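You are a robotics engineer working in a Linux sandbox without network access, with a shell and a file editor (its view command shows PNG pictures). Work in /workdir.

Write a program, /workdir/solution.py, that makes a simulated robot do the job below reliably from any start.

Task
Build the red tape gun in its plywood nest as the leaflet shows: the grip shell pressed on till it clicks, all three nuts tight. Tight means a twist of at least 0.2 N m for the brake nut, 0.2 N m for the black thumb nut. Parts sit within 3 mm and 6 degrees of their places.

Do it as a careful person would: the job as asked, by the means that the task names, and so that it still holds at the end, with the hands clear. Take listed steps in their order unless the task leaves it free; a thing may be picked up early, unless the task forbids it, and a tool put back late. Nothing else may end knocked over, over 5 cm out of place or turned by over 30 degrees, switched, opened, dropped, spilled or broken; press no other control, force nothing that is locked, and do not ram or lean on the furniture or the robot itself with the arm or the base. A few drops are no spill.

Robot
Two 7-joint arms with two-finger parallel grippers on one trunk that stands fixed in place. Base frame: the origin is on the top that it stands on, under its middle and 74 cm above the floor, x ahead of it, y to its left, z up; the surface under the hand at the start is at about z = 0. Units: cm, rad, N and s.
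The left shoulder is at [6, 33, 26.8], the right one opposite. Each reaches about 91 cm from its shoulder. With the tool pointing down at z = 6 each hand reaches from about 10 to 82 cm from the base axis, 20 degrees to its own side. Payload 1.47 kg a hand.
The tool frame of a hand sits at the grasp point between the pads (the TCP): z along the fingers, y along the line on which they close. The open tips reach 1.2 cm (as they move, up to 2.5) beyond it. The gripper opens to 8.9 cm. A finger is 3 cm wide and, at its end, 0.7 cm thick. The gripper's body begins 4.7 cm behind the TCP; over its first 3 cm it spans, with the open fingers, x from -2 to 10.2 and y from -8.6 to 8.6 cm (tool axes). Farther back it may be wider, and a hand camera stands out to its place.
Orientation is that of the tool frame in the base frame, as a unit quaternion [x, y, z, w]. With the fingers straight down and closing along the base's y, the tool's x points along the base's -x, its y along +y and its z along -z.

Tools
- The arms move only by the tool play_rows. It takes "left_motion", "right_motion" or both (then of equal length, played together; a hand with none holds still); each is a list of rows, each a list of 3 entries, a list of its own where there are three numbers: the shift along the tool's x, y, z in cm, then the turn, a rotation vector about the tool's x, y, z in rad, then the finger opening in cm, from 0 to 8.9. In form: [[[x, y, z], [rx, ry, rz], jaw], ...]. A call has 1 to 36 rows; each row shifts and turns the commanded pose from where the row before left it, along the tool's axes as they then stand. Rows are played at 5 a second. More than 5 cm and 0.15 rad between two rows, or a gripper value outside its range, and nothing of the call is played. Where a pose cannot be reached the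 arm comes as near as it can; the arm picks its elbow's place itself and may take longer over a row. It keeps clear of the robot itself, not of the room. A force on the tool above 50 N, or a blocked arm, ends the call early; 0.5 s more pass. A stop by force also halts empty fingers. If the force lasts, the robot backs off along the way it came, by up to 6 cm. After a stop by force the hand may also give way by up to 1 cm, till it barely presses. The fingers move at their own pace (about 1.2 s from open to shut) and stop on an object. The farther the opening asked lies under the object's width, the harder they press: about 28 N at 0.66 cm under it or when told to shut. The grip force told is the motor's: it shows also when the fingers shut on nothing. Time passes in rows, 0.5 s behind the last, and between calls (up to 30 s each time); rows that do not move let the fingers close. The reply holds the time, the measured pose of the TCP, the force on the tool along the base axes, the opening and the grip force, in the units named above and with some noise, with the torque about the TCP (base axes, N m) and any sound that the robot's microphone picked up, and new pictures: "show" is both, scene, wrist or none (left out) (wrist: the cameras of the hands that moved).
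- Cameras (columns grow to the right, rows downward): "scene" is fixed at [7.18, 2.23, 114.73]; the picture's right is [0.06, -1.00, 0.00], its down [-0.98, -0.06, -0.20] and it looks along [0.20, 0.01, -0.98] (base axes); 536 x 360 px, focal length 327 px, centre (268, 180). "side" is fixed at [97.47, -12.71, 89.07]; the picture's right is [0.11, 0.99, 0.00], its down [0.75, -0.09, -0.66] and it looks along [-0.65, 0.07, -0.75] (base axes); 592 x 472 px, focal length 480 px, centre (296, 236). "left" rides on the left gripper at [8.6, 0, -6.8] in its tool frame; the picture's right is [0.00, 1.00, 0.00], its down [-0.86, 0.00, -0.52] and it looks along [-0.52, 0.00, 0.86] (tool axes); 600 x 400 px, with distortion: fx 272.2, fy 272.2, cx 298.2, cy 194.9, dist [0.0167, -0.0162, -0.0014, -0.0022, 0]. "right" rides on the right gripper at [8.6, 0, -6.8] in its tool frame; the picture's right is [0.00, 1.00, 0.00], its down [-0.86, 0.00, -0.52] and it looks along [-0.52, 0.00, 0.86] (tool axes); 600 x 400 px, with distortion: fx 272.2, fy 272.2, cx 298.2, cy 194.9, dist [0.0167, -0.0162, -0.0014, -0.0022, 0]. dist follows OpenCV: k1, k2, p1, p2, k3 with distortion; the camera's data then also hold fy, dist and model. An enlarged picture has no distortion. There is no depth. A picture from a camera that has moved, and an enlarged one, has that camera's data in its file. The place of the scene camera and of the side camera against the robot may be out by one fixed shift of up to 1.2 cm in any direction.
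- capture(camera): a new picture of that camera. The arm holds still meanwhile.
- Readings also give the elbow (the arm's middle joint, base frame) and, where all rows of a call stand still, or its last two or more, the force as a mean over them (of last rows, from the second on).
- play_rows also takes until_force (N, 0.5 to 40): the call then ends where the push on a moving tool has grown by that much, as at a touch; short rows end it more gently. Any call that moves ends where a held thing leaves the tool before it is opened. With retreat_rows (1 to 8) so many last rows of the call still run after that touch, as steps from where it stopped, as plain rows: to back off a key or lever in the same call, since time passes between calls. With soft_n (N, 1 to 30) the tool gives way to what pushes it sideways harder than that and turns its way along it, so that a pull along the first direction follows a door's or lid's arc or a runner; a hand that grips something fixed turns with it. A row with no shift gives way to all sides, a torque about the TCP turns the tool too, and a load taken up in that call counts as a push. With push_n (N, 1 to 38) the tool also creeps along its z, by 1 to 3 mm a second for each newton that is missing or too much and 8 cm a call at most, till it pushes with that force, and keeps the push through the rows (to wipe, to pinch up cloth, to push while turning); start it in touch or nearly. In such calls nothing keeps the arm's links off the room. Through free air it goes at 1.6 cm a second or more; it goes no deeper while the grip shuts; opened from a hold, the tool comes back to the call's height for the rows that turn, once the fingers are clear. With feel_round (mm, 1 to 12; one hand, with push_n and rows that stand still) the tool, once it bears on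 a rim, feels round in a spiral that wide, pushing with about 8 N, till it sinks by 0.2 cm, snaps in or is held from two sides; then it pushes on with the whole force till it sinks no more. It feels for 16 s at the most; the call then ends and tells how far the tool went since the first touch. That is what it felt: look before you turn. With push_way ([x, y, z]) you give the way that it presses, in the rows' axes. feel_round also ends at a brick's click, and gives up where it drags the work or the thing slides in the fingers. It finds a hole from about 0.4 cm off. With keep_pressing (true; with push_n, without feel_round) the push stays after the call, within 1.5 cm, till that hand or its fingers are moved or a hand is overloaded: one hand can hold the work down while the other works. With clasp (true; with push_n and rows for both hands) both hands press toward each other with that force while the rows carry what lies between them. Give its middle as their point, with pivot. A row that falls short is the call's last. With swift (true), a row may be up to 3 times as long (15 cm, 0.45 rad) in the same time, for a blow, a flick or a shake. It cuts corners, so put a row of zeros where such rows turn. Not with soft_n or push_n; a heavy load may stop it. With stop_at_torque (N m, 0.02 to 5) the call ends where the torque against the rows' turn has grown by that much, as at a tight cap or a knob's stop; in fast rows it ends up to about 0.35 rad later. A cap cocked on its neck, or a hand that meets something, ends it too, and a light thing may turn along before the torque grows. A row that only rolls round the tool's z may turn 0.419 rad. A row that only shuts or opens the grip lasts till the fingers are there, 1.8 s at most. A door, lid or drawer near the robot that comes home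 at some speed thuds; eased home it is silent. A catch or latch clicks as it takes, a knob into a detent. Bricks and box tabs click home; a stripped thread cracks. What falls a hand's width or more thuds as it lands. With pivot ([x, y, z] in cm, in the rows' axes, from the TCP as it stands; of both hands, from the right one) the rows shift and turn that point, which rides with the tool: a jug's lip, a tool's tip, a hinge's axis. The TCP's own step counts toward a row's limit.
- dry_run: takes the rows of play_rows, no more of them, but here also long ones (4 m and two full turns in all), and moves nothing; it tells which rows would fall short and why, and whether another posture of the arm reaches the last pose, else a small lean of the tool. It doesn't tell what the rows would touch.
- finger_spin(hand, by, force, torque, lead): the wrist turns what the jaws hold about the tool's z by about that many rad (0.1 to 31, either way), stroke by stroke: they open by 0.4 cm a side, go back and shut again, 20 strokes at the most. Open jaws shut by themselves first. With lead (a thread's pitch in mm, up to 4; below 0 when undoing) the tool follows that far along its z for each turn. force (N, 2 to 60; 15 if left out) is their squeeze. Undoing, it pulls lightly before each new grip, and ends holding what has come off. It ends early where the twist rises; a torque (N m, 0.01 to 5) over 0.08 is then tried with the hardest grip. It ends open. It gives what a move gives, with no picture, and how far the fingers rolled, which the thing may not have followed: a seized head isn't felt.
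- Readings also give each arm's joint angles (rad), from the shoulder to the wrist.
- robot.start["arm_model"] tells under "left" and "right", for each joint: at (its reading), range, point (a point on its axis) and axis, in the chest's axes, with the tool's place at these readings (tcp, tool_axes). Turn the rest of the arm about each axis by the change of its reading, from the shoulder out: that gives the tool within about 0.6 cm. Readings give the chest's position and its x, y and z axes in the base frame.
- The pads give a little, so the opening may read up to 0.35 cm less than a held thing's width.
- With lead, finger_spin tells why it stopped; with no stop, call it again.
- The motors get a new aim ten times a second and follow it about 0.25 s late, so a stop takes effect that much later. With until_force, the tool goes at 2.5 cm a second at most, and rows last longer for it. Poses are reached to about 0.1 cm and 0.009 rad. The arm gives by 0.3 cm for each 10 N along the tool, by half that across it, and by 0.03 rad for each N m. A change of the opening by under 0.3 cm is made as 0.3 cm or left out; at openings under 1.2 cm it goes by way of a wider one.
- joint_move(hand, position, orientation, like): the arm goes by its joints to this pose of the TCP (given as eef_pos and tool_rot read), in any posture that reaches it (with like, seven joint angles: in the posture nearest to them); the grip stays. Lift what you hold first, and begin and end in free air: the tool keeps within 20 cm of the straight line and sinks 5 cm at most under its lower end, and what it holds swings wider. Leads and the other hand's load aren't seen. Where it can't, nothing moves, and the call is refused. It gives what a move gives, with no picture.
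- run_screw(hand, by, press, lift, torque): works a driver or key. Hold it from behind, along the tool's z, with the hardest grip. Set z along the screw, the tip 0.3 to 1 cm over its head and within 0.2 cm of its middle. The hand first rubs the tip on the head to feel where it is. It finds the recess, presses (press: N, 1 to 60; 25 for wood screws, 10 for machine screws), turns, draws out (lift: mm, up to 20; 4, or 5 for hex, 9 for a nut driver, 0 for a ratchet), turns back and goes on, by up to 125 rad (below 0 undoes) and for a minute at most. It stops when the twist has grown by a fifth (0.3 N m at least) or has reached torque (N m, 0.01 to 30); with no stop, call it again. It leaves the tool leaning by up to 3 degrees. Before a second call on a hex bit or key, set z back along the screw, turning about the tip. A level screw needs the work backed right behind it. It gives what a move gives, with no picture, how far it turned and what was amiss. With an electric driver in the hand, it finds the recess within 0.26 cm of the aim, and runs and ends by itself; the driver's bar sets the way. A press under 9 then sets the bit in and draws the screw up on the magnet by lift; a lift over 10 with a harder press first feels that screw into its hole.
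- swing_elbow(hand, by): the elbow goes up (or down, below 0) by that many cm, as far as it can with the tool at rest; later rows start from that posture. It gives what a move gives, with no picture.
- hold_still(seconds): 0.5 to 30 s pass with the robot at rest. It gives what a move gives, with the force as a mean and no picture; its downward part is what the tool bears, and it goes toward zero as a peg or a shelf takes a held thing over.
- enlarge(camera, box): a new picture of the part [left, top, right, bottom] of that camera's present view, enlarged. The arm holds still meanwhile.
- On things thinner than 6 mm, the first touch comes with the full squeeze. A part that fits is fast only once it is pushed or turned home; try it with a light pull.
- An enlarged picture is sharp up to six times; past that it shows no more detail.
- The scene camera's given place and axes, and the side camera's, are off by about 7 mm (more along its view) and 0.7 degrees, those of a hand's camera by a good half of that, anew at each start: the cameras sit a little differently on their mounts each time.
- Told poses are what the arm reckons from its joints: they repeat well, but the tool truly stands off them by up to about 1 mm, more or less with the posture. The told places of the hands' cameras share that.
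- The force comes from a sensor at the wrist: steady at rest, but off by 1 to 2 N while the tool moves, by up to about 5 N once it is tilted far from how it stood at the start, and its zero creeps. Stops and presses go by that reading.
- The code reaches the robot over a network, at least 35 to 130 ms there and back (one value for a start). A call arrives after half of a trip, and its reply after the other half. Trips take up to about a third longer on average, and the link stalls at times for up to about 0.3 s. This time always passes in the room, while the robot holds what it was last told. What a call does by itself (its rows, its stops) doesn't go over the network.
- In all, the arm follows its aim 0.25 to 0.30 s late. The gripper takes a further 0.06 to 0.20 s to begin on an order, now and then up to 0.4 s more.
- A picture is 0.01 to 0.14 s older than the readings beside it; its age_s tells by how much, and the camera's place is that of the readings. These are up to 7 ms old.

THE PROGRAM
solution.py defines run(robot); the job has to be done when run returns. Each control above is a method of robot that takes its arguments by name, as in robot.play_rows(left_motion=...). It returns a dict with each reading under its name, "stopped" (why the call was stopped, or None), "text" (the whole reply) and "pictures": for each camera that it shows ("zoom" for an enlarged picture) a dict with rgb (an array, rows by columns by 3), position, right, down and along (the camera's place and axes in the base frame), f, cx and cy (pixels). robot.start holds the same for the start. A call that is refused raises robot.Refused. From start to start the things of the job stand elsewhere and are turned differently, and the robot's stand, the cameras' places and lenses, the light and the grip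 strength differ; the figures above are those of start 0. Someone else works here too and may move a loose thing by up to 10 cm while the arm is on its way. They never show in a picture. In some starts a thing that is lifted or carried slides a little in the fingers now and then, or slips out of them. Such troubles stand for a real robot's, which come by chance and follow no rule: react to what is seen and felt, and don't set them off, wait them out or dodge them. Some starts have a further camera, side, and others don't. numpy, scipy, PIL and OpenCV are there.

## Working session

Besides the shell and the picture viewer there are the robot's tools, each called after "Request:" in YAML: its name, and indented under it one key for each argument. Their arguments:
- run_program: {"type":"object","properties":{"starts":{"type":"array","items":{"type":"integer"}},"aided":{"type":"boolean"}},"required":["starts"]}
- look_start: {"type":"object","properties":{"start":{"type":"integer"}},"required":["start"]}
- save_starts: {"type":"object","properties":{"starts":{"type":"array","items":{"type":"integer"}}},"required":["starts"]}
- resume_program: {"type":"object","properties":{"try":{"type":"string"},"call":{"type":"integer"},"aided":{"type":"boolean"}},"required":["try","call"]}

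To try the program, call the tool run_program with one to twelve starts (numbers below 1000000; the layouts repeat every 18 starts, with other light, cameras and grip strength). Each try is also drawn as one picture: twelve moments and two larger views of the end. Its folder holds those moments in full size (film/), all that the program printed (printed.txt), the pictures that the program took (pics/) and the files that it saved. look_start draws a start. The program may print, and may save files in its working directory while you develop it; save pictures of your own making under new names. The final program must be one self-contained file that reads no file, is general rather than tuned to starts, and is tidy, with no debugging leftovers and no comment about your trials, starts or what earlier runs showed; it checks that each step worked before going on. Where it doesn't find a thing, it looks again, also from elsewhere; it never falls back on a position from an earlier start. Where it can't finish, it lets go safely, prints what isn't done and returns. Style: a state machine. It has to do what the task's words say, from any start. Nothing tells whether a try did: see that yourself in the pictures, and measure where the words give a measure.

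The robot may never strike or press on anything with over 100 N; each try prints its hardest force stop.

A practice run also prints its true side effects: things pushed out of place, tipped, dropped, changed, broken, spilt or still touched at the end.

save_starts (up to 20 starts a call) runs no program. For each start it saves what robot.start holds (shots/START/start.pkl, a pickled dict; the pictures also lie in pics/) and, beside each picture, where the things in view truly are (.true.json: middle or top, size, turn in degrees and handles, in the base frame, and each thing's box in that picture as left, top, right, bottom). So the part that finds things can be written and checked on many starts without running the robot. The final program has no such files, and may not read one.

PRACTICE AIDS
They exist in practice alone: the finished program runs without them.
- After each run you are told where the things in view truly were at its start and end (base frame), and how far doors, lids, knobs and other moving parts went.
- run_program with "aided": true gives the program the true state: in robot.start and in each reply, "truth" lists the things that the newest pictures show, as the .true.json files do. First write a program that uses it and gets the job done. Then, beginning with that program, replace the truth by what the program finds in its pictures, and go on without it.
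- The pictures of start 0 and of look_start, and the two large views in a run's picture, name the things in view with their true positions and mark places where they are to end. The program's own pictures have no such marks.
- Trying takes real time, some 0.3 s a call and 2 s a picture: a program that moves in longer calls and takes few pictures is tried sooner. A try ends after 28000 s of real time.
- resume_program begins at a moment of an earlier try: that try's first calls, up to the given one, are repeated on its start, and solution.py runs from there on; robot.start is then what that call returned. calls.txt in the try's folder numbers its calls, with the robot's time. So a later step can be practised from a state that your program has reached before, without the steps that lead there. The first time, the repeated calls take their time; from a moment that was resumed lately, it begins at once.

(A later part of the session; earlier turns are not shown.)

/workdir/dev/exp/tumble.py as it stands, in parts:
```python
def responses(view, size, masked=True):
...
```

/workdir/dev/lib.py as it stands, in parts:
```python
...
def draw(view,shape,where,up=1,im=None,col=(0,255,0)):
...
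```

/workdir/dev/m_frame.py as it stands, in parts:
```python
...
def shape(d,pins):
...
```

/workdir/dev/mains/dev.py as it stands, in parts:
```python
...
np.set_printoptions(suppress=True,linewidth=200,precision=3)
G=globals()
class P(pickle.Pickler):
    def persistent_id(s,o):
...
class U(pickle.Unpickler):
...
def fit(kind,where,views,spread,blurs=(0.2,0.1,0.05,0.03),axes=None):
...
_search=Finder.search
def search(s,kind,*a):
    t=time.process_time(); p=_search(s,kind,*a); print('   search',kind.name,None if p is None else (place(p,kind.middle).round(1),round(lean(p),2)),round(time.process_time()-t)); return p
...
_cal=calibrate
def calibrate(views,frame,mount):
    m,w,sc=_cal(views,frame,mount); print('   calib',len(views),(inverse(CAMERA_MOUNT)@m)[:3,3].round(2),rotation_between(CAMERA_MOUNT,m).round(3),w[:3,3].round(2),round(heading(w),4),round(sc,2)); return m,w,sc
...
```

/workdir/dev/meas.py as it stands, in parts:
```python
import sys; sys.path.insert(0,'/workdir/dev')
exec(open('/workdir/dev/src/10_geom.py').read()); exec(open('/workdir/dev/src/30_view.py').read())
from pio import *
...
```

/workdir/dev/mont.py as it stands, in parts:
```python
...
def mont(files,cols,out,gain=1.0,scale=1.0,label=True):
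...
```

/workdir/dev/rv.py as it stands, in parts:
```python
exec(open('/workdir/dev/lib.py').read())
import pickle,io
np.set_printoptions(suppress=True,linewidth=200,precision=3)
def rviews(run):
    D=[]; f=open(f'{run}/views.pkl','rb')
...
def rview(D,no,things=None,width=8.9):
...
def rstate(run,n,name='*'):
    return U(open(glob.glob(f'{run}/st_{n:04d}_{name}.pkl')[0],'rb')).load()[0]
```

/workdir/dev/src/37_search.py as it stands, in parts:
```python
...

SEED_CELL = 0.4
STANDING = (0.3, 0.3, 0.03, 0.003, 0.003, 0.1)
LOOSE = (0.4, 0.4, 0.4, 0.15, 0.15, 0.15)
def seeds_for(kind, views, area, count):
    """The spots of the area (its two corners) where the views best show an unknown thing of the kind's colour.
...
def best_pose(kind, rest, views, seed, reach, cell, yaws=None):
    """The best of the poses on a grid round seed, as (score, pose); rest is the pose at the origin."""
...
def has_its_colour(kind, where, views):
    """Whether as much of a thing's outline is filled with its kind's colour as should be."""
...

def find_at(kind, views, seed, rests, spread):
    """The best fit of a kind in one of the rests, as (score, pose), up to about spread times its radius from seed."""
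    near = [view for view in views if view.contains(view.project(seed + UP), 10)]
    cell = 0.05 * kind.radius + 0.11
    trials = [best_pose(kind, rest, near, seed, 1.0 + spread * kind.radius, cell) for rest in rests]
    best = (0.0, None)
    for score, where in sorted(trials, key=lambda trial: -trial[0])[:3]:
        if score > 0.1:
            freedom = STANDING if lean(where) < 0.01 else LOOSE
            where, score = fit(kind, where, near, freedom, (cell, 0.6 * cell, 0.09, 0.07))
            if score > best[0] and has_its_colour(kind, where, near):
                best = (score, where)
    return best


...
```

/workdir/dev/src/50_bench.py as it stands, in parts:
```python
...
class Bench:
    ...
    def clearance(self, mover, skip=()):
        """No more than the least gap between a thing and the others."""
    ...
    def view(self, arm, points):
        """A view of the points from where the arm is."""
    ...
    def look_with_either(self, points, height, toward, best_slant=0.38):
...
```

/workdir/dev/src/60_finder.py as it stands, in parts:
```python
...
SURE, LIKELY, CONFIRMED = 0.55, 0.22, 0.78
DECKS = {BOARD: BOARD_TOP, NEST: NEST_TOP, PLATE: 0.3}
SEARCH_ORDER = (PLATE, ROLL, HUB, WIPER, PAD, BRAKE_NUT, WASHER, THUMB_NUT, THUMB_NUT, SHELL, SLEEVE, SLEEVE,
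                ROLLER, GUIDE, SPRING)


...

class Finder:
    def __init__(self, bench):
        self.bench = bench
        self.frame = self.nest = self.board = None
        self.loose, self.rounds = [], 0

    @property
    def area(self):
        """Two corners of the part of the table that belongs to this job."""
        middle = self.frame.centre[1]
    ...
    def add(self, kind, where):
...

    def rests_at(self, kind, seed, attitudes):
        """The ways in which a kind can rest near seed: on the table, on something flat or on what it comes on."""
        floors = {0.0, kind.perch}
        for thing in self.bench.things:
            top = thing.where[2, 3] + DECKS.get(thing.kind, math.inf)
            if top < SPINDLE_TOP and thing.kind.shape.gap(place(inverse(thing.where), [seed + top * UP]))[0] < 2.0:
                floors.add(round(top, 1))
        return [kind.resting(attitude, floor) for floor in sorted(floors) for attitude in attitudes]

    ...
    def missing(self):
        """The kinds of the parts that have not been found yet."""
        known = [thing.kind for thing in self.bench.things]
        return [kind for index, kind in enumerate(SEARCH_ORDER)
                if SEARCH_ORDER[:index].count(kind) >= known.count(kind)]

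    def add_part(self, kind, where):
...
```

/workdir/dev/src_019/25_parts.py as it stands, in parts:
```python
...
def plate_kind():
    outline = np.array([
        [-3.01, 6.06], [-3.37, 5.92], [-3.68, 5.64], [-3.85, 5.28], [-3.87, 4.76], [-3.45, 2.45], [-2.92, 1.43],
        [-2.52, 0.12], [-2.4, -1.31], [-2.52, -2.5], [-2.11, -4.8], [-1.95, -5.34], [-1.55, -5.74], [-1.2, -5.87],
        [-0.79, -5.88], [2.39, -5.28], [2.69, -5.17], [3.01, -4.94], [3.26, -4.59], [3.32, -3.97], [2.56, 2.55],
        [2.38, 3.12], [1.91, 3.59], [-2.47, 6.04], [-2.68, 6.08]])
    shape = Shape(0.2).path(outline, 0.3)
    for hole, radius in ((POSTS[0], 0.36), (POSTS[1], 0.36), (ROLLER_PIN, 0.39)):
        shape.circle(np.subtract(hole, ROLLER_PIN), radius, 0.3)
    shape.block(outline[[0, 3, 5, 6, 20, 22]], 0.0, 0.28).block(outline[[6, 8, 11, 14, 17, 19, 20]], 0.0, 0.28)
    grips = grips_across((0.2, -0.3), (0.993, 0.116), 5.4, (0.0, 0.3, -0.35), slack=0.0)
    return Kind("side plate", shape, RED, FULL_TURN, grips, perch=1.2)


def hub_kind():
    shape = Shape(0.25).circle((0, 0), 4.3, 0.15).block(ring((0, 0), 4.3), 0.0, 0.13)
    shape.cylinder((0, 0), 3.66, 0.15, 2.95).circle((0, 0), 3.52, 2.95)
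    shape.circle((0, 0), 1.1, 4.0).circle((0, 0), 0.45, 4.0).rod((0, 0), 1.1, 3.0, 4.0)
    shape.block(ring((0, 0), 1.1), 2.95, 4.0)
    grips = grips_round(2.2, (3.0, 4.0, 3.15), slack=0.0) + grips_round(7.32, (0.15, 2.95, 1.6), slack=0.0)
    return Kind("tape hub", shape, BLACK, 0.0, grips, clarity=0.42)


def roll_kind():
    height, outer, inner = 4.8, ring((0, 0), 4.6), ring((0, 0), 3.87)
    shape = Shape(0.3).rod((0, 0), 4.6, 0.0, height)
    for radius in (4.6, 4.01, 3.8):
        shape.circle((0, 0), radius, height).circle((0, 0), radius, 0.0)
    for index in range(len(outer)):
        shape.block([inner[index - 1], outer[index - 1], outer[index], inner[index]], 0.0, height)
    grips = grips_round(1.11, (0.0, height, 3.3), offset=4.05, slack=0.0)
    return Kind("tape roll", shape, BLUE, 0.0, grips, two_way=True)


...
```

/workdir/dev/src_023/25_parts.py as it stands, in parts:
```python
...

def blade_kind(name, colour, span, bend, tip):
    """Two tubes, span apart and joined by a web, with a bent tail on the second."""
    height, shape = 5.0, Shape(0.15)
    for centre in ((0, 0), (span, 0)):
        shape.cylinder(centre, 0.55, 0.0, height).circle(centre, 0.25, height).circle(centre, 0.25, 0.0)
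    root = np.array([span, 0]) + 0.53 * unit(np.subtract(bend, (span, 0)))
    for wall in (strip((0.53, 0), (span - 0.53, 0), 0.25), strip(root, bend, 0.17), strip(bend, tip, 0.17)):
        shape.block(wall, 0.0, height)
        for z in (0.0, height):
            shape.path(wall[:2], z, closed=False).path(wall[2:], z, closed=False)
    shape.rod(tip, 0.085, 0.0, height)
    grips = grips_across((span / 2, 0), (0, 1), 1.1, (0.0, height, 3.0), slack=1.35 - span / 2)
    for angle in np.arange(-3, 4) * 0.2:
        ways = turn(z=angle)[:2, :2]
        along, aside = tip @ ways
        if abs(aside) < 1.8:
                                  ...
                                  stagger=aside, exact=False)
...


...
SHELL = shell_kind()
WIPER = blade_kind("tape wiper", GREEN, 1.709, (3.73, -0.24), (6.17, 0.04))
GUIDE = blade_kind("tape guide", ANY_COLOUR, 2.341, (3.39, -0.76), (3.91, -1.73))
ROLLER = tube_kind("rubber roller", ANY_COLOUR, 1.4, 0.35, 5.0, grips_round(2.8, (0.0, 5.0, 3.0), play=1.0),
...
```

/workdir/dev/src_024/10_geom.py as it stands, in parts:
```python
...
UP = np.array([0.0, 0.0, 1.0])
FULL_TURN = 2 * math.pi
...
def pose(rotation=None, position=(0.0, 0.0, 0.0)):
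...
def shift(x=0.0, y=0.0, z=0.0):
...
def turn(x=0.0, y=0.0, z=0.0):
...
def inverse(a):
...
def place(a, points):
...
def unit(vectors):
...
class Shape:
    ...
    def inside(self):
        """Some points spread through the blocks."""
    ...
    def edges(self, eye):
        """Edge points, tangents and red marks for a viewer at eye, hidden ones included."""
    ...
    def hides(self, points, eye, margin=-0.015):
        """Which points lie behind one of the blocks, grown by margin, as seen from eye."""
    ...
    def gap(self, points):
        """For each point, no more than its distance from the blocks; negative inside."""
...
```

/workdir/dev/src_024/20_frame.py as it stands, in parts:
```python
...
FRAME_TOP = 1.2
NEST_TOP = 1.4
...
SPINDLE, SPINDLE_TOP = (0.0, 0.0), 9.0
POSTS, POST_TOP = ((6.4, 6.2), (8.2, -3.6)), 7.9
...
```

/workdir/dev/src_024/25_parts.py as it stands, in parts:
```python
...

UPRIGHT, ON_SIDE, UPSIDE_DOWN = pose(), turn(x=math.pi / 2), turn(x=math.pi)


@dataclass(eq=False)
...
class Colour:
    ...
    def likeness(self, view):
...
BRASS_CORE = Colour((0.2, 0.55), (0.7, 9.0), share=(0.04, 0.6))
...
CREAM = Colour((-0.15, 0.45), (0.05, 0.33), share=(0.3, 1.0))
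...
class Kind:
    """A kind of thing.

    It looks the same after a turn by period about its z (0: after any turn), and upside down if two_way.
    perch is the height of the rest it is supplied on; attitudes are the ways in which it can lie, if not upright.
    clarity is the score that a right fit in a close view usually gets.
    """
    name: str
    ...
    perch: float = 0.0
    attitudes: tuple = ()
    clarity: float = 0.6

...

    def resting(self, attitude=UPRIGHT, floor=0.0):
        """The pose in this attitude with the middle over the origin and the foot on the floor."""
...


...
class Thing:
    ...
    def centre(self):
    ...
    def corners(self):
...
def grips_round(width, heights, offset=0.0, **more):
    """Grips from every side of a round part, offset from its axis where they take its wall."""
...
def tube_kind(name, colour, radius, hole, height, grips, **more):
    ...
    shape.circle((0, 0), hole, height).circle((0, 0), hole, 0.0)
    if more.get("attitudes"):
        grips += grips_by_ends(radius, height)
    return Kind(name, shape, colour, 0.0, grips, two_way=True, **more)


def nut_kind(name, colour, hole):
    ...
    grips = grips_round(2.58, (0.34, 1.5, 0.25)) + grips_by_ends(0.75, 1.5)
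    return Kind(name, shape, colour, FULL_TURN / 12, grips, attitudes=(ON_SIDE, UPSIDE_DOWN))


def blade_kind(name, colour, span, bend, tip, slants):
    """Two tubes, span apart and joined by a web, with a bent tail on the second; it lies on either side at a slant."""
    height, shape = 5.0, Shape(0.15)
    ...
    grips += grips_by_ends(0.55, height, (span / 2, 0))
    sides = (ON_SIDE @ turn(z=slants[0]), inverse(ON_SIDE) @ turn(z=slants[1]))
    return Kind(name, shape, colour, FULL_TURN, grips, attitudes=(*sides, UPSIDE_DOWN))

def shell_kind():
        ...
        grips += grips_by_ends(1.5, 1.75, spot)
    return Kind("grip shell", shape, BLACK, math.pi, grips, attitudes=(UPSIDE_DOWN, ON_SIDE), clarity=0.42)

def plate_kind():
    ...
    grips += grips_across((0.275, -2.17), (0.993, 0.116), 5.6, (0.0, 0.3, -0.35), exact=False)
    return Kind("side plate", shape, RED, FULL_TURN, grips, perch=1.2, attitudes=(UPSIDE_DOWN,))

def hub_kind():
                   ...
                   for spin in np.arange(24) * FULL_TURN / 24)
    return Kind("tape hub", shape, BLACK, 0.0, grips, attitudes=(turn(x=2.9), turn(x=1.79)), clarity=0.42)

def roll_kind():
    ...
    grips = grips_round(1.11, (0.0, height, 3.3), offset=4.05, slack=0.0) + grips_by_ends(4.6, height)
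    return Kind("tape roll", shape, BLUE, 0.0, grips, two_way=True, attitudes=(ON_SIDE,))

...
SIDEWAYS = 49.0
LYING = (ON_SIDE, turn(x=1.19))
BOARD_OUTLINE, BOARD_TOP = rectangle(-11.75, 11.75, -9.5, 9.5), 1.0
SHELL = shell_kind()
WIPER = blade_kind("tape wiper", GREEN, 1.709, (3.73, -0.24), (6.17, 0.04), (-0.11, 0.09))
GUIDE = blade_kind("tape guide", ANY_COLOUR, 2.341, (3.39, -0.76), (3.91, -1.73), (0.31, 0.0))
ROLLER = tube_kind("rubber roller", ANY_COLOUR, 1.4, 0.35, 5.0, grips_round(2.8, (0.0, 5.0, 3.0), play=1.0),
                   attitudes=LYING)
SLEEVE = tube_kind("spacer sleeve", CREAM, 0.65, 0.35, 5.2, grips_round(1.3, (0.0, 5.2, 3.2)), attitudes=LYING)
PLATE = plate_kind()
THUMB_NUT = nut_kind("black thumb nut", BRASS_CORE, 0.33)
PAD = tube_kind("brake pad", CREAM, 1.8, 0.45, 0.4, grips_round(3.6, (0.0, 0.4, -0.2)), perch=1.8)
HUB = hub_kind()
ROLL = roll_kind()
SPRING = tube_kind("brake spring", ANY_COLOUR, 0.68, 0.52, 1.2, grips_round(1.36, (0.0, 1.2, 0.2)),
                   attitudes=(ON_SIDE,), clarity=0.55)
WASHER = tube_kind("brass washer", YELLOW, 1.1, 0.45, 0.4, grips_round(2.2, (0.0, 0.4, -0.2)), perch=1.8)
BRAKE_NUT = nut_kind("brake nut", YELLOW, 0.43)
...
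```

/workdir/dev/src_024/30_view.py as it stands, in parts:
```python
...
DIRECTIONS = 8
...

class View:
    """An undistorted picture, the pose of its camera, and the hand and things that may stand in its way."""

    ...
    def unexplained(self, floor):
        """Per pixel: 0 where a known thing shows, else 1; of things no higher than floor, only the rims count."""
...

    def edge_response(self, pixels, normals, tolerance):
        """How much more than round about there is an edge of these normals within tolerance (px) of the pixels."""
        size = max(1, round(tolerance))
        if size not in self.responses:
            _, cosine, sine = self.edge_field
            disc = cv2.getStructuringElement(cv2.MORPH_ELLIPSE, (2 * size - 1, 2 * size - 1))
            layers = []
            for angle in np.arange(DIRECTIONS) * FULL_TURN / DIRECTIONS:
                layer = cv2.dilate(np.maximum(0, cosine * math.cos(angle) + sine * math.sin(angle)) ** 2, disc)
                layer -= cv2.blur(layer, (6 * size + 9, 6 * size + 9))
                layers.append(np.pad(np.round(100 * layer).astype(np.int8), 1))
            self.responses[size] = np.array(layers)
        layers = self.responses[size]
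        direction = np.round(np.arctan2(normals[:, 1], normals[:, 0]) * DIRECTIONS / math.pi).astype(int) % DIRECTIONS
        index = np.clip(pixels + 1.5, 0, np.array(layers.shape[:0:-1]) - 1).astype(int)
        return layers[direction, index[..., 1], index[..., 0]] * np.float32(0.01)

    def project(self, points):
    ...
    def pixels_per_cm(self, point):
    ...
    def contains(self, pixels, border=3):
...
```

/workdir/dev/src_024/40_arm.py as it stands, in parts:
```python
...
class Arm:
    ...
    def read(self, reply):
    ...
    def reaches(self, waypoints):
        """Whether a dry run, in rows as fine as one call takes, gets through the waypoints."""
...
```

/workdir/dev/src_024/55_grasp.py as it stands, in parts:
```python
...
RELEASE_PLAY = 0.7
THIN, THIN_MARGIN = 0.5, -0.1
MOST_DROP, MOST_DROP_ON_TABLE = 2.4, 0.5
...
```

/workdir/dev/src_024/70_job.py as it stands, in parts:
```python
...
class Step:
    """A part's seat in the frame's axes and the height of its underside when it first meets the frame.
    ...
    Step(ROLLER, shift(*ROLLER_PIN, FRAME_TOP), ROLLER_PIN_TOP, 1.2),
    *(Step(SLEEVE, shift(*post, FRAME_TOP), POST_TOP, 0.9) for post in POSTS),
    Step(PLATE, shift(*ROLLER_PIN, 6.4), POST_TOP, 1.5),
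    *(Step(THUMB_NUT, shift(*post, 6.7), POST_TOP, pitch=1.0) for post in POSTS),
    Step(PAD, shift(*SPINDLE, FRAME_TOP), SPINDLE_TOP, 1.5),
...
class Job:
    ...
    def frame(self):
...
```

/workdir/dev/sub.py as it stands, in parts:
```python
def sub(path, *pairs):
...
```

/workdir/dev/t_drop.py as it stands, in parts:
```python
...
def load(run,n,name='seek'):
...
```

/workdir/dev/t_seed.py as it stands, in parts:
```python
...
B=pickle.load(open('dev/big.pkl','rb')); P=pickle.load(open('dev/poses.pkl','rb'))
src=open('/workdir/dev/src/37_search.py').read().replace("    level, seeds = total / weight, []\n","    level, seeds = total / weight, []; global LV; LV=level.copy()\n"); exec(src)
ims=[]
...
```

View /tmp/m.png

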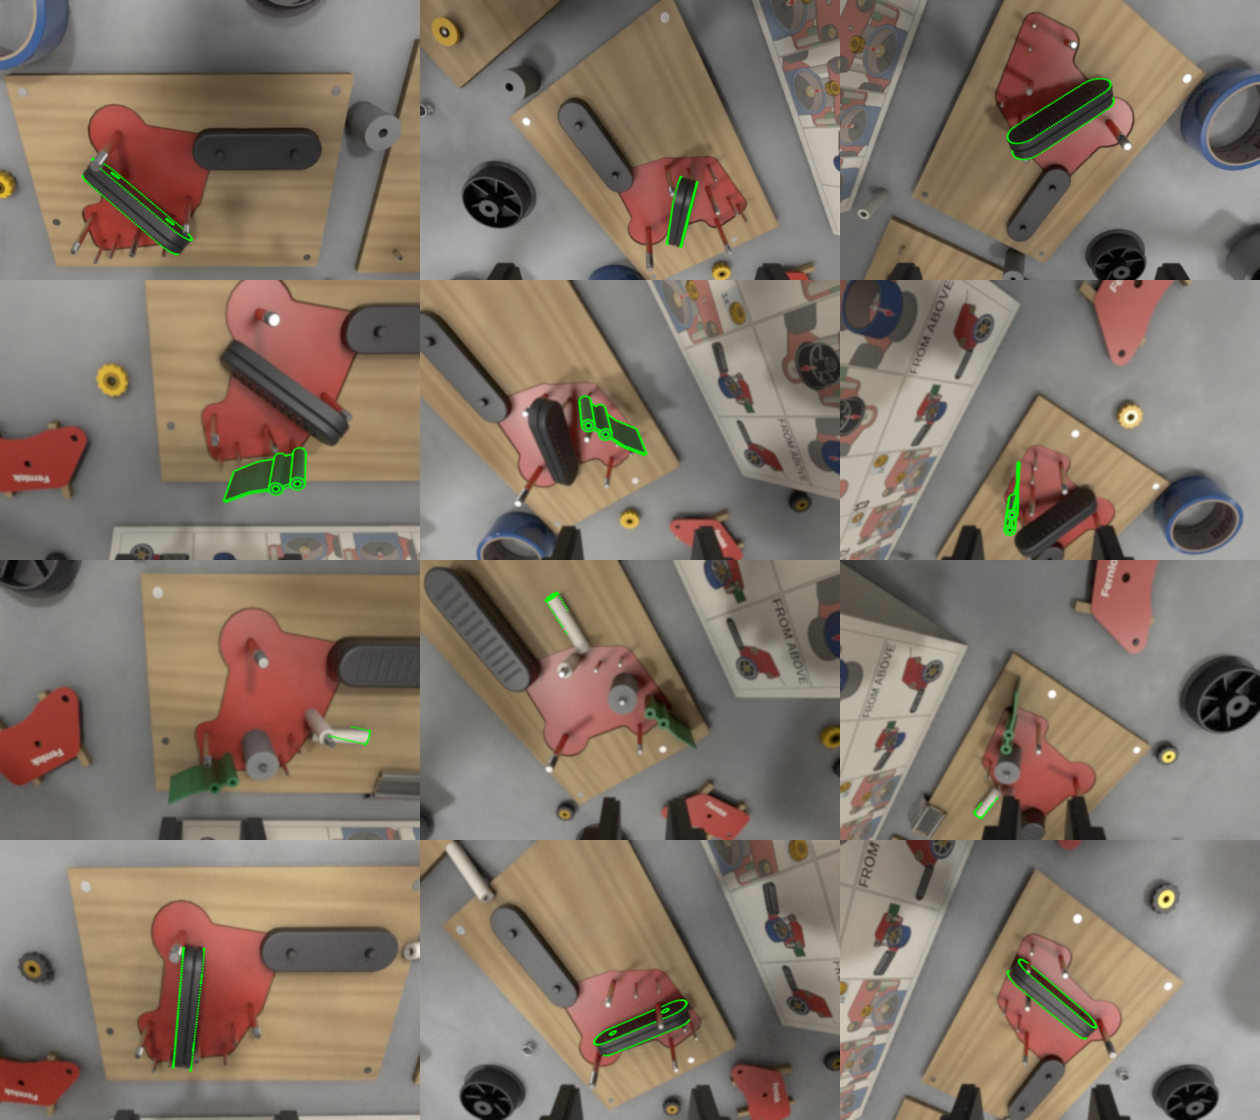

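```bash
cd /workdir; cat > /tmp/t1.py <<'E'
exec(open('/workdir/dev/rv.py').read())
run,n,vs='runs/025_start2',1591,(458,459,460)
D=rviews(run); j=rstate(run,n); part=j.part; kind=part.kind
j.bench.things.remove(part)
print([(t.kind.name,t.centre.round(1)) for t in j.bench.things])
views=[rview(D,i,j.bench.things) for i in vs]
w=shift(39.6,6.3,2.05)@turn(z=-0.03)@turn(x=math.pi/2)@shift(*-kind.middle)
ims=[]
for yaw in (0,0.05,-0.05):
    w2,s=fit(kind,shift(39.6,6.3,2.05)@turn(z=yaw)@turn(x=math.pi/2)@shift(*-kind.middle),views,LOOSE,(0.2,0.15,0.09,0.07)); print(s,place(w2,kind.middle),w2[:3,2],[round(fit(kind,w2,[v],np.array(LOOSE)*.01,(0.07,))[1],2) for v in views])
for v in views:
    im=draw(v,kind.shape,w2,up=4); c=(v.project(place(w2,kind.middle))*4).astype(int); im=cv2.copyMakeBorder(im,300,300,300,300,0); ims.append(im[c[1]+100:c[1]+500,c[0]+100:c[0]+500]); print(v.noise,v.pixels_per_cm(w2[:3,3]))
mont(ims,3,'/tmp/m.png',1.0,1.0)
E
python /tmp/t1.py
```

```text
[('pole', array([ 0.,  0., 30.])), ('arm foot', array([ 6., 33., 15.])), ('arm foot', array([  6., -33.,  15.])), ('frame', array([37.8,  3.9,  4.9])), ('nest', array([36.4,  3. ,  0.7])), ('leaflet', array([60.6, 11.6, 13.2])), ('peg board', array([36.8, 30.7,  1.1])), ('side plate', array([ 40.5, -22.9,   1.4])), ('plate rest', array([ 40.8, -22.9,   0.6])), ('tape roll', array([ 22.5, -35.1,   2.4])), ('tape hub', array([ 24. , -20.4,   2. ])), ('brake pad', array([28.6, 36.9,  2. ])), ('brake nut', array([ 58.6, -20. ,   0.8])), ('black thumb nut', array([ 58.9, -25.3,   0.7])), ('black thumb nut', array([ 23.8, -11.8,   0.8])), ('brake spring', array([37.2, 30.1,  1.5])), ('brass washer', array([28.5, 25.1,  2. ])), ('grip shell', array([32.7,  9.8,  3.5])), ('tape wiper', array([43.2, -6.8,  3.8])),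 ('tape guide', array([44.6, 13.9,  2.5])), ('rubber roller', array([40.6, -1.5,  3.7])), ('spacer sleeve', array([37.9,  3.5,  3.8]))]
0.3908080035588233 [39.522  6.209  2.09 ] [-0.026 -1.     0.017] [0.3, 0.46, 0.31]
0.3992698838525818 [39.529  6.202  2.116] [-0.018 -0.999  0.031] [0.31, 0.45, 0.32]
0.40226688113125564 [39.481  6.239  1.987] [-0.052 -0.999 -0.018] [0.33, 0.42, 0.33]
0.6271191835403442 15.030549743089127
0.8271529674530029 15.4333965394494
0.8034284114837646 10.27143168765978
```

View /tmp/m.png

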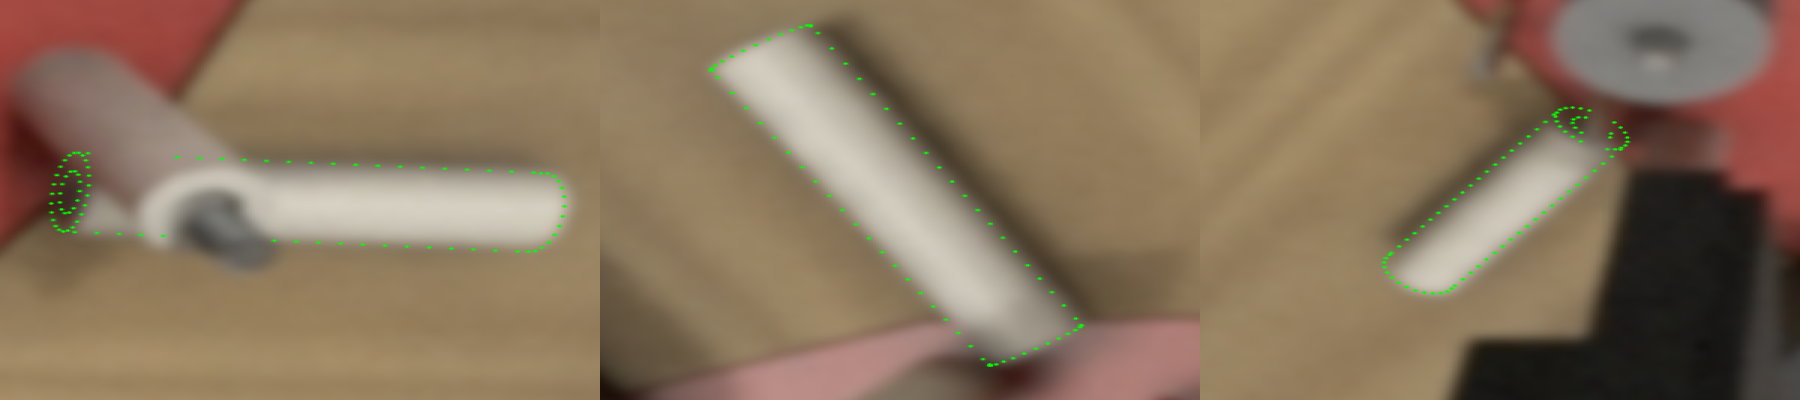

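```bash
cd /workdir; cp -r dev/src dev/src_025; cd dev; cat > /tmp/e1.py <<'E'
from sub import sub
sub('src/25_parts.py',
('''    perch is the height of the rest it is supplied on; attitudes are the ways in which it can lie, if not upright.
    clarity is the score that a right fit in a close view usually gets.
''','''    perch is the height of the rest it is supplied on.
    clarity is the score that a right fit in a close view usually gets.
'''),
('''    attitudes: tuple = ()
''',''),
('''    if more.get("attitudes"):
''','''    if height > THIN:
'''),
('grips, attitudes=(ON_SIDE, UPSIDE_DOWN))','grips)'),
('def blade_kind(name, colour, span, bend, tip, slants):\n    """Two tubes, span apart and joined by a web, with a bent tail on the second; it lies on either side at a slant."""',
 'def blade_kind(name, colour, span, bend, tip):\n    """Two tubes, span apart and joined by a web, with a bent tail on the second."""'),
('''    sides = (ON_SIDE @ turn(z=slants[0]), inverse(ON_SIDE) @ turn(z=slants[1]))
    return Kind(name, shape, colour, FULL_TURN, grips, attitudes=(*sides, UPSIDE_DOWN))''','''    return Kind(name, shape, colour, FULL_TURN, grips)'''),
('grips, attitudes=(UPSIDE_DOWN, ON_SIDE), clarity=0.42)','grips, clarity=0.42)'),
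('perch=1.2, attitudes=(UPSIDE_DOWN,))','perch=1.2)'),
('grips, attitudes=(turn(x=2.9), turn(x=1.79)), clarity=0.42)','grips, clarity=0.42)'),
('two_way=True, attitudes=(ON_SIDE,))','two_way=True)'),
('LYING = (ON_SIDE, turn(x=1.19))\n',''),
(', (6.17, 0.04), (-0.11, 0.09))',', (6.17, 0.04))'),
(', (3.91, -1.73), (0.31, 0.0))',', (3.91, -1.73))'),
('''play=1.0),
                   attitudes=LYING)''','play=1.0))'),
('SLEEVE = tube_kind("spacer sleeve", CREAM, 0.65, 0.35, 5.2, grips_round(1.3, (0.0, 5.2, 3.2)), attitudes=LYING)',
 'SLEEVES = [tube_kind("spacer sleeve", CREAM, 0.65, 0.35, 5.2, grips_round(1.3, (0.0, 5.2, 3.2))) for _ in POSTS]'),
('THUMB_NUT = nut_kind("black thumb nut", BRASS_CORE, 0.33)','THUMB_NUTS = [nut_kind("black thumb nut", BRASS_CORE, 0.33) for _ in POSTS]'),
('''(0.0, 1.2, 0.2)),
                   attitudes=(ON_SIDE,), clarity=0.55)''','(0.0, 1.2, 0.2)), clarity=0.55)'),
('UPRIGHT, ON_SIDE, UPSIDE_DOWN = pose(), turn(x=math.pi / 2), turn(x=math.pi)\n','UPRIGHT, ON_SIDE, UPSIDE_DOWN = pose(), turn(x=math.pi / 2), turn(x=math.pi)\nTHIN = 0.5\n'),
)
sub('src/55_grasp.py',('THIN, THIN_MARGIN = 0.5, -0.1','THIN_MARGIN = -0.1'))
sub('src/70_job.py',
('*(Step(SLEEVE, shift(*post, FRAME_TOP), POST_TOP, 0.9) for post in POSTS),','*(Step(sleeve, shift(*post, FRAME_TOP), POST_TOP, 0.9) for sleeve, post in zip(SLEEVES, POSTS)),'),
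('*(Step(THUMB_NUT, shift(*post, 6.7), POST_TOP, pitch=1.0) for post in POSTS),','*(Step(nut, shift(*post, 6.7), POST_TOP, pitch=1.0) for nut, post in zip(THUMB_NUTS, POSTS)),'))
sub('src/30_view.py',
('''    def edge_response(self, pixels, normals, tolerance):
        """How much more than round about there is an edge of these normals within tolerance (px) of the pixels."""
        size = max(1, round(tolerance))
        if size not in self.responses:
            _, cosine, sine = self.edge_field
            disc = cv2.getStructuringElement(cv2.MORPH_ELLIPSE, (2 * size - 1, 2 * size - 1))
            layers = []
            for angle in np.arange(DIRECTIONS) * FULL_TURN / DIRECTIONS:
                layer = cv2.dilate(np.maximum(0, cosine * math.cos(angle) + sine * math.sin(angle)) ** 2, disc)
                layer -= cv2.blur(layer, (6 * size + 9, 6 * size + 9))
                layers.append(np.pad(np.round(100 * layer).astype(np.int8), 1))
            self.responses[size] = np.array(layers)
        layers = self.responses[size]
        direction = np.round(np.arctan2(normals[:, 1], normals[:, 0]) * DIRECTIONS / math.pi).astype(int) % DIRECTIONS
        index = np.clip(pixels + 1.5, 0, np.array(layers.shape[:0:-1]) - 1).astype(int)
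        return layers[direction, index[..., 1], index[..., 0]] * np.float32(0.01)
''','''    def edge_layers(self, size, mask=1.0):
        """For each direction, per pixel: how much more than round about there is such an edge within size (px)."""
        _, cosine, sine = self.edge_field * mask
        disc = cv2.getStructuringElement(cv2.MORPH_ELLIPSE, (2 * size - 1, 2 * size - 1))
        return np.array([contrast(cv2.dilate(np.maximum(0, cosine * math.cos(angle) + sine * math.sin(angle)) ** 2,
                                             disc), 6 * size + 9)
                         for angle in np.arange(DIRECTIONS) * FULL_TURN / DIRECTIONS])

    def edge_response(self, pixels, normals, tolerance):
        """How well edges of these normals show within tolerance (px) of the pixels."""
        size = max(1, round(tolerance))
        if size not in self.responses:
            self.responses[size] = np.pad(self.edge_layers(size), ((0, 0), (1, 1), (1, 1)))
        layers = self.responses[size]
        index = np.clip(pixels + 1.5, 0, np.array(layers.shape[:0:-1]) - 1).astype(int)
        return layers[direction_of(normals), index[..., 1], index[..., 0]] * np.float32(0.01)
'''),
('''class View:
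''','''def contrast(layer, width):
    """In percent, how far each pixel lies above the mean of a square of this width."""
    return np.round(100 * (layer - cv2.blur(layer, (width, width)))).astype(np.int8)


def direction_of(normals):
    return np.round(np.arctan2(normals[:, 1], normals[:, 0]) * DIRECTIONS / math.pi).astype(int) % DIRECTIONS


class View:
'''))
s=open('src/37_search.py').read()
a=s.index('def find_at('); b=s.index('def calibrate(')
s=s[:a]+'''def upright_fits(kind, views, seed, floors, reach):
    """Fits, as (score, pose), of a kind that stands on one of the floors within reach of seed."""
    cell = 0.05 * kind.radius + 0.11
    trials = (best_pose(kind, kind.resting(UPRIGHT, floor), views, seed, reach, cell) for floor in floors)
    return [fit(kind, where, views, STANDING, (cell, 0.6 * cell, 0.09, 0.07))[::-1]
            for score, where in trials if score > 0.1]


@functools.lru_cache(maxsize=None)
def attitudes_of(kind):
    """Rotations on a grid over all the ways in which a kind can lie, and how far below its middle it then reaches."""
    step, most, turns = min(0.45, 1.1 / kind.radius), math.pi / (1 + kind.two_way), []
    for tilt in np.linspace(0.0, most, math.ceil(most / step) + 1):
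        yaws = np.linspace(0.0, FULL_TURN, max(1, math.ceil(FULL_TURN * math.sin(tilt) / step)), endpoint=False)
        spins = np.linspace(0.0, kind.period, max(1, round(kind.period / step)), endpoint=False)
        turns += [(turn(z=yaw) @ turn(x=tilt) @ turn(z=spin))[:3, :3] for yaw in yaws for spin in spins]
    return [(rotation, ((kind.middle - kind.shape.corners) @ rotation[2]).max()) for rotation in turns]


@functools.lru_cache(maxsize=None)
def template(kind, direction):
    """From a kind's middle: edge points that show from this direction, a step along each edge, and inner points."""
    eye = kind.middle + 30.0 * unit(direction)
    points, tangents, _ = kind.shape.edges(eye)
    seen = np.flatnonzero(~kind.shape.hides(points, eye))
    seen = seen[np.linspace(0, len(seen) - 1, SAMPLES).astype(int)]
    points = [points[seen], points[seen] + 0.01 * tangents[seen], kind.shape.inside[:SAMPLES // 3]]
    return np.vstack(points) - kind.middle


class Scan:
    """How well one view shows the edges and the colour of a kind, for many places of its middle at once."""

    def __init__(self, kind, view, middles, cell):
        self.kind, self.view, self.middle = kind, view, middles.mean(0)
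        self.stride = size = max(1, round(0.7 * cell * view.pixels_per_cm(self.middle)))
        colour = cv2.blur(kind.colour.likeness(view) * view.unexplained(NEST_TOP), (size, size))
        layers = np.vstack([view.edge_layers(size, view.unexplained(FLOOR)), [contrast(colour, 8 * size + 9)]])
        layers, margin = layers[:, ::size, ::size], math.ceil(3.0 * kind.radius / cell)
        spots = np.round(view.project(middles) / size).astype(int)[:, ::-1]
        spots = np.clip(spots, -margin, np.array(layers.shape[1:]) + margin)
        layers = np.pad(layers, ((0, 0), *2 * [(2 * margin, 2 * margin + 1)]))
        self.windows = np.lib.stride_tricks.sliding_window_view(layers, np.ptp(spots, axis=0) + 1, (1, 2))
        self.spots, self.corner, self.margin = tuple((spots - spots.min(0)).T), spots.min(0) + 2 * margin, margin

    def votes(self, rotation):
        toward = unit((self.view.camera[:3, 3] - self.middle) @ rotation)
        points = template(self.kind, tuple(np.round(5 * toward).astype(int)))
        pixels = self.view.project(self.middle + points @ rotation.T) - self.view.project(self.middle)
        edge, ahead, inner = np.split(pixels, [SAMPLES, 2 * SAMPLES])
        layers = np.r_[direction_of((ahead - edge)[:, ::-1] * [1, -1]), np.full(len(inner), DIRECTIONS)]
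        steps = np.clip(np.round(np.vstack([edge, inner]) / self.stride), -self.margin, self.margin).astype(int)
        rows, columns = (self.corner + steps[:, ::-1]).T
        return self.windows[layers, rows, columns].sum(0, dtype=np.int16)[self.spots]


def tumbled_fits(kind, views, centre, reach, count):
    """Fits, as (score, pose), of a kind that lies or leans anyhow, its middle within reach (x, y, z) of centre."""
    cell, trials = 0.07 * kind.radius + 0.15, []
    middles = centre + np.array(list(itertools.product(*(np.arange(-half, half + cell / 2, cell) for half in reach))))
    scans = [Scan(kind, view, middles, cell) for view in views]
    for rotation, depth in attitudes_of(kind) if scans else ():
        votes = sum(scan.votes(rotation) for scan in scans) * (middles[:, 2] > depth - 0.5)
        for _ in range(3):
            best = votes.argmax()
            trials.append((votes[best], pose(rotation, middles[best] - rotation @ kind.middle)))
            if len(attitudes_of(kind)) > 1000:
                break
            votes[np.linalg.norm(middles - middles[best], axis=1) < 2.5 * cell] = 0
    trials = sorted(trials, key=lambda trial: -trial[0])[:count]
    fits = [fit(kind, where, views, LOOSE, (0.4, 0.25, 0.15))[::-1] for _, where in trials]
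    fits = sorted(fits, key=lambda trial: -trial[0])[:count // 3]
    return [fit(kind, where, views, LOOSE, (0.25, 0.15, 0.09, 0.07))[::-1] for _, where in fits]


'''+s[b:]
s=s.replace('SEED_CELL = 0.4\n','SEED_CELL, SAMPLES = 0.4, 60\nFLOOR = NEST_TOP\n')
open('src/37_search.py','w').write(s)

s=open('src/60_finder.py').read()
a=s.index('    def rests_at('); b=s.index('    def search(')
s=s[:a]+'''    def floors_at(self, kind, seed):
        """The heights at which a kind can stand near seed: on the table, on something flat or on what it comes on."""
        floors = {0.0, kind.perch}
        for thing in self.bench.things:
            top = thing.where[2, 3] + DECKS.get(thing.kind, math.inf)
            if top < SPINDLE_TOP and thing.kind.shape.gap(place(inverse(thing.where), [seed + top * UP]))[0] < 2.0:
                floors.add(round(top, 1))
        return sorted(floors)

    def is_possible(self, kind, where):
        """Whether a thing could rest so: in the area, not sunk into anything, and not up in the air."""
        thing, (low, high) = Thing(kind, where), self.area
        points = place(where, kind.shape.inside)
        gaps = [other.kind.shape.gap(place(inverse(other.where), points)) for other in self.bench.things]
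        is_sunk = np.mean(np.min([*gaps, points[:, 2]], axis=0) < -0.15) > 0.15
        is_borne = min(thing.corners[:, 2].min(), self.bench.clearance(thing)) < 0.7
        is_near = np.all((thing.centre[:2] > np.add(low, (0, -STRAY))) & (thing.centre[:2] < np.add(high, STRAY)))
        return is_near and not is_sunk and (is_borne or abs(where[2, 3] - kind.perch) < 0.2)

    def plausible(self, kind, fits, views):
        """Those of the fits that could be right, the best first."""
        return [(score, where) for score, where in sorted(fits, key=lambda trial: -trial[0])
                if score > 0.0 and self.is_possible(kind, where) and has_its_colour(kind, where, views)]

    def standing(self, kind, views, seed):
        near = showing(views, seed + UP)
        fits = upright_fits(kind, near, seed, self.floors_at(kind, seed), 1.0 + 0.6 * kind.radius)
        return self.plausible(kind, fits, near)

    def tumbled(self, kind, views, centre, reach):
        near = showing(views, centre)
        return self.plausible(kind, tumbled_fits(kind, near, centre, reach, 45), near)

    def confirm(self, kind, middle):
        """The score and the pose of a thing near middle, after a close look from several sides."""
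        points, views = middle + np.vstack([np.eye(3), -np.eye(3)]) * (kind.radius + 1.5), []
        for toward in (math.pi, 1.0, -1.0):
            views += self.bench.look_with_either(points, 15.0, toward, 0.52)
        return self.identify(kind, middle, views)

    def identify(self, kind, middle, views):
        """The best fit of a kind in any attitude; an upright one is preferred if it is nearly as good."""
        trials = self.standing(kind, views, middle * [1, 1, 0])
        for score, where in self.tumbled(kind, views, middle, [1.0 + 0.5 * kind.radius] * 3):
            trials.append((0.92 * score, shift(z=max(0.0, -Thing(kind, where).corners[:, 2].min())) @ where))
        return max(trials, key=lambda trial: trial[0], default=(0.0, None))

    def candidates(self, kind, views, area, is_disturbed):
        """Scores and poses of what might be a thing of the kind: upright, then anyhow, then anything that shows."""
        pedestals = itertools.product((-8.3, 8.3), (-5.9, 5.9)) if kind in (PAD, WASHER) else ()
        seeds, trials = seeds_for(kind, views, area, 10), []
        for spot in [place(self.board.where, (x, y, 0.0)) for x, y in pedestals] + seeds:
            trials += self.standing(kind, views, spot)[:1]
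            if trials and trials[-1][0] > SURE:
                yield trials.pop()
        half = 1.5 + 0.7 * kind.radius
        boxes = [(seed + 2.2 * UP, (half, half, 2.0)) for seed in seeds[:8 if is_disturbed else 4]]
        if is_disturbed:
            boxes[2:2] = [(place(self.frame.where, (x, y, z)), (4.5, 4.5, 2.0))
                          for x, y, z in itertools.product((1.0, 9.5), (-3.0, 5.5), (3.2, 7.2))]
        for centre, reach in boxes:
            trials += self.tumbled(kind, views, centre, reach)[:1]
            if trials and trials[-1][0] > SURE:
                yield trials.pop()
        yield from sorted((trial for trial in trials if trial[0] > LIKELY), key=lambda trial: -trial[0])[:5]
        yield from ((0.0, shift(*seed) @ kind.resting()) for seed in seeds[:2])

'''+s[b:]
open('src/60_finder.py','w').write(s)
sub('src/60_finder.py',
('''SEARCH_ORDER = (PLATE, ROLL, HUB, WIPER, PAD, BRAKE_NUT, WASHER, THUMB_NUT, THUMB_NUT, SHELL, SLEEVE, SLEEVE,
                ROLLER, GUIDE, SPRING)
''','''SEARCH_ORDER = (PLATE, ROLL, HUB, WIPER, PAD, BRAKE_NUT, WASHER, *THUMB_NUTS, SHELL, *SLEEVES, ROLLER, GUIDE, SPRING)
STRAY = 9.0
'''),
('''        return [kind for index, kind in enumerate(SEARCH_ORDER)
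                if SEARCH_ORDER[:index].count(kind) >= known.count(kind)]
''','''        return [kind for kind in SEARCH_ORDER if kind not in known]
'''),
('''class Finder:
''','''def showing(views, point):
    return [view for view in views if view.contains(view.project(point), 10)]


class Finder:
'''))
E
PYTHONPATH=. python /tmp/e1.py
cd /workdir; python - <<'E'
import re
for f in ('dev/mains/dev.py',):
    s=open(f).read()
    s=s.replace("G=globals()\n","SLEEVE,SLEEVE2=SLEEVES; THUMB_NUT,THUMB_NUT2=THUMB_NUTS\nG=globals()\n")
    open(f,'w').write(s)
s=open('dev/rv.py').read()
s=s.replace("import pickle,io\n","import pickle,io\nSLEEVE,SLEEVE2=SLEEVES; THUMB_NUT,THUMB_NUT2=THUMB_NUTS\n")
s=s.replace("""    return U(open(glob.glob(f'{run}/st_{n:04d}_{name}.pkl')[0],'rb')).load()[0]
""","""    j=U(open(glob.glob(f'{run}/st_{n:04d}_{name}.pkl')[0],'rb')).load()[0]
    for pair in (SLEEVES,THUMB_NUTS):
        T=[t for t in j.bench.things if t.kind is pair[0]]
        if len(T)==2:
            T.sort(key=lambda t:(t in j.finder.loose,t is not j.part)); T[1].kind=pair[1]
    return j
""")
open('dev/rv.py','w').write(s)
E
grep -h "confirm\|SEEK\|DROP" runs/025_start4/out.txt | cut -c1-170 | head -40
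```

```text
   confirm brake nut [ 36.4 -15.2   0.7] 0.8 (array([ 36.5, -15.2,   0.7]), array([-0.,  0.,  1.])) v31 3s
   confirm brass washer [ 56.8 -25.2   0.2] 0.0 False v34 0s
   confirm brass washer [ 25.2 -30.    0.2] 0.0 False v37 0s
   confirm spacer sleeve [49.6 20.   2.6] 0.84 (array([49.6, 19.9,  2.6]), array([0., 0., 1.])) v40 3s
   confirm brake spring [18.9 23.3  0.6] 0.73 (array([18.9, 23.2,  0.6]), array([-0., -0.,  1.])) v43 2s
DROP grip shell carry 18 25 [35.3  5.5 13.3]
   confirm grip shell [21.  -7.3  0.8] 0.0 False v69 3s
   confirm grip shell [36.6 -0.2  2.2] 0.0 False v72 6s
   confirm grip shell [35.5 -3.9  0.8] 0.0 False v75 5s
   confirm grip shell [32.3 20.1  0.8] 0.0 False v78 3s
   confirm grip shell [10.1 49.8  0.8] 0.0 False v99 3s
   confirm grip shell [36.3 -0.5  2.2] 0.0 False v102 6s
   confirm grip shell [4.8 1.2 0.8] 0.0 False v105 2s
   confirm grip shell [15.6 44.8  0.8] 0.0 False v106 2s
   SEEK grip shell believed (array([35.3,  5.5,  0.8]), array([-0., -0.,  1.])) truth [([36.9, -1.0, 4.9], 73)]
   confirm grip shell [47.6 13.7  0.8] 0.0 False v112 5s
   confirm grip shell [21.1 -7.2  0.8] 0.0 False v115 3s
   confirm grip shell [47.1  6.1  3.3] 0.0 False v118 5s
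   confirm grip shell [36.5 -0.2  2.5] 0.0 False v121 6s
   confirm grip shell [35.9 -3.5  0.8] 0.0 False v124 6s
   confirm grip shell [39.9  0.9  0.8] 0.0 False v127 6s
   confirm grip shell [18.  44.8  0.8] 0.0 False v148 3s
   confirm grip shell [ 20.4 -10.4   0.8] 0.0 False v151 3s
   SEEK grip shell believed (array([35.3,  5.5,  0.8]), array([-0., -0.,  1.])) truth [([36.9, -1.0, 4.9], 73)]
   confirm grip shell [47.3  9.8  1.7] 0.0 False v157 5s
   confirm grip shell [47.3  3.6  1.6] 0.0 False v160 5s
   confirm grip shell [36.5 -0.3  2.5] 0.39 (array([36.6, -0.6,  3.6]), array([0.39, 0.4 , 0.83])) v163 6s
   SEEK grip shell believed (array([36.6, -0.6,  3.6]), array([0.39, 0.4 , 0.83])) truth [([36.9, -1.0, 4.9], 73)]
   confirm grip shell [47.  -3.4  3.1] 0.0 False v169 5s
   confirm grip shell [47.1  1.8  1.6] 0.0 False v172 5s
   confirm grip shell [45.9 -0.1  1.7] 0.0 False v175 6s
   confirm grip shell [34.8 -3.6  0.8] 0.0 False v178 5s
   confirm grip shell [38.4  1.2  0.8] 0.0 False v181 5s
   confirm grip shell [12.2 50.4  1.9] 0.0 False v202 3s
   confirm grip shell [ 69.1 -22.1   0.6] 0.0 False v205 2s
   confirm grip shell [ 69.6 -42.8   0.8] 0.0 False v208 2s
   confirm grip shell [4.4 1.2 0.8] 0.0 False v211 3s
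   SEEK grip shell believed (array([36.6, -0.6,  3.6]), array([0.39, 0.4 , 0.83])) truth [([36.9, -1.0, 4.9], 73)]
   confirm grip shell [47.1 -5.   1.7] 0.0 False v217 5s
   confirm grip shell [47.   3.7  2.9] 0.0 False v220 5s
```

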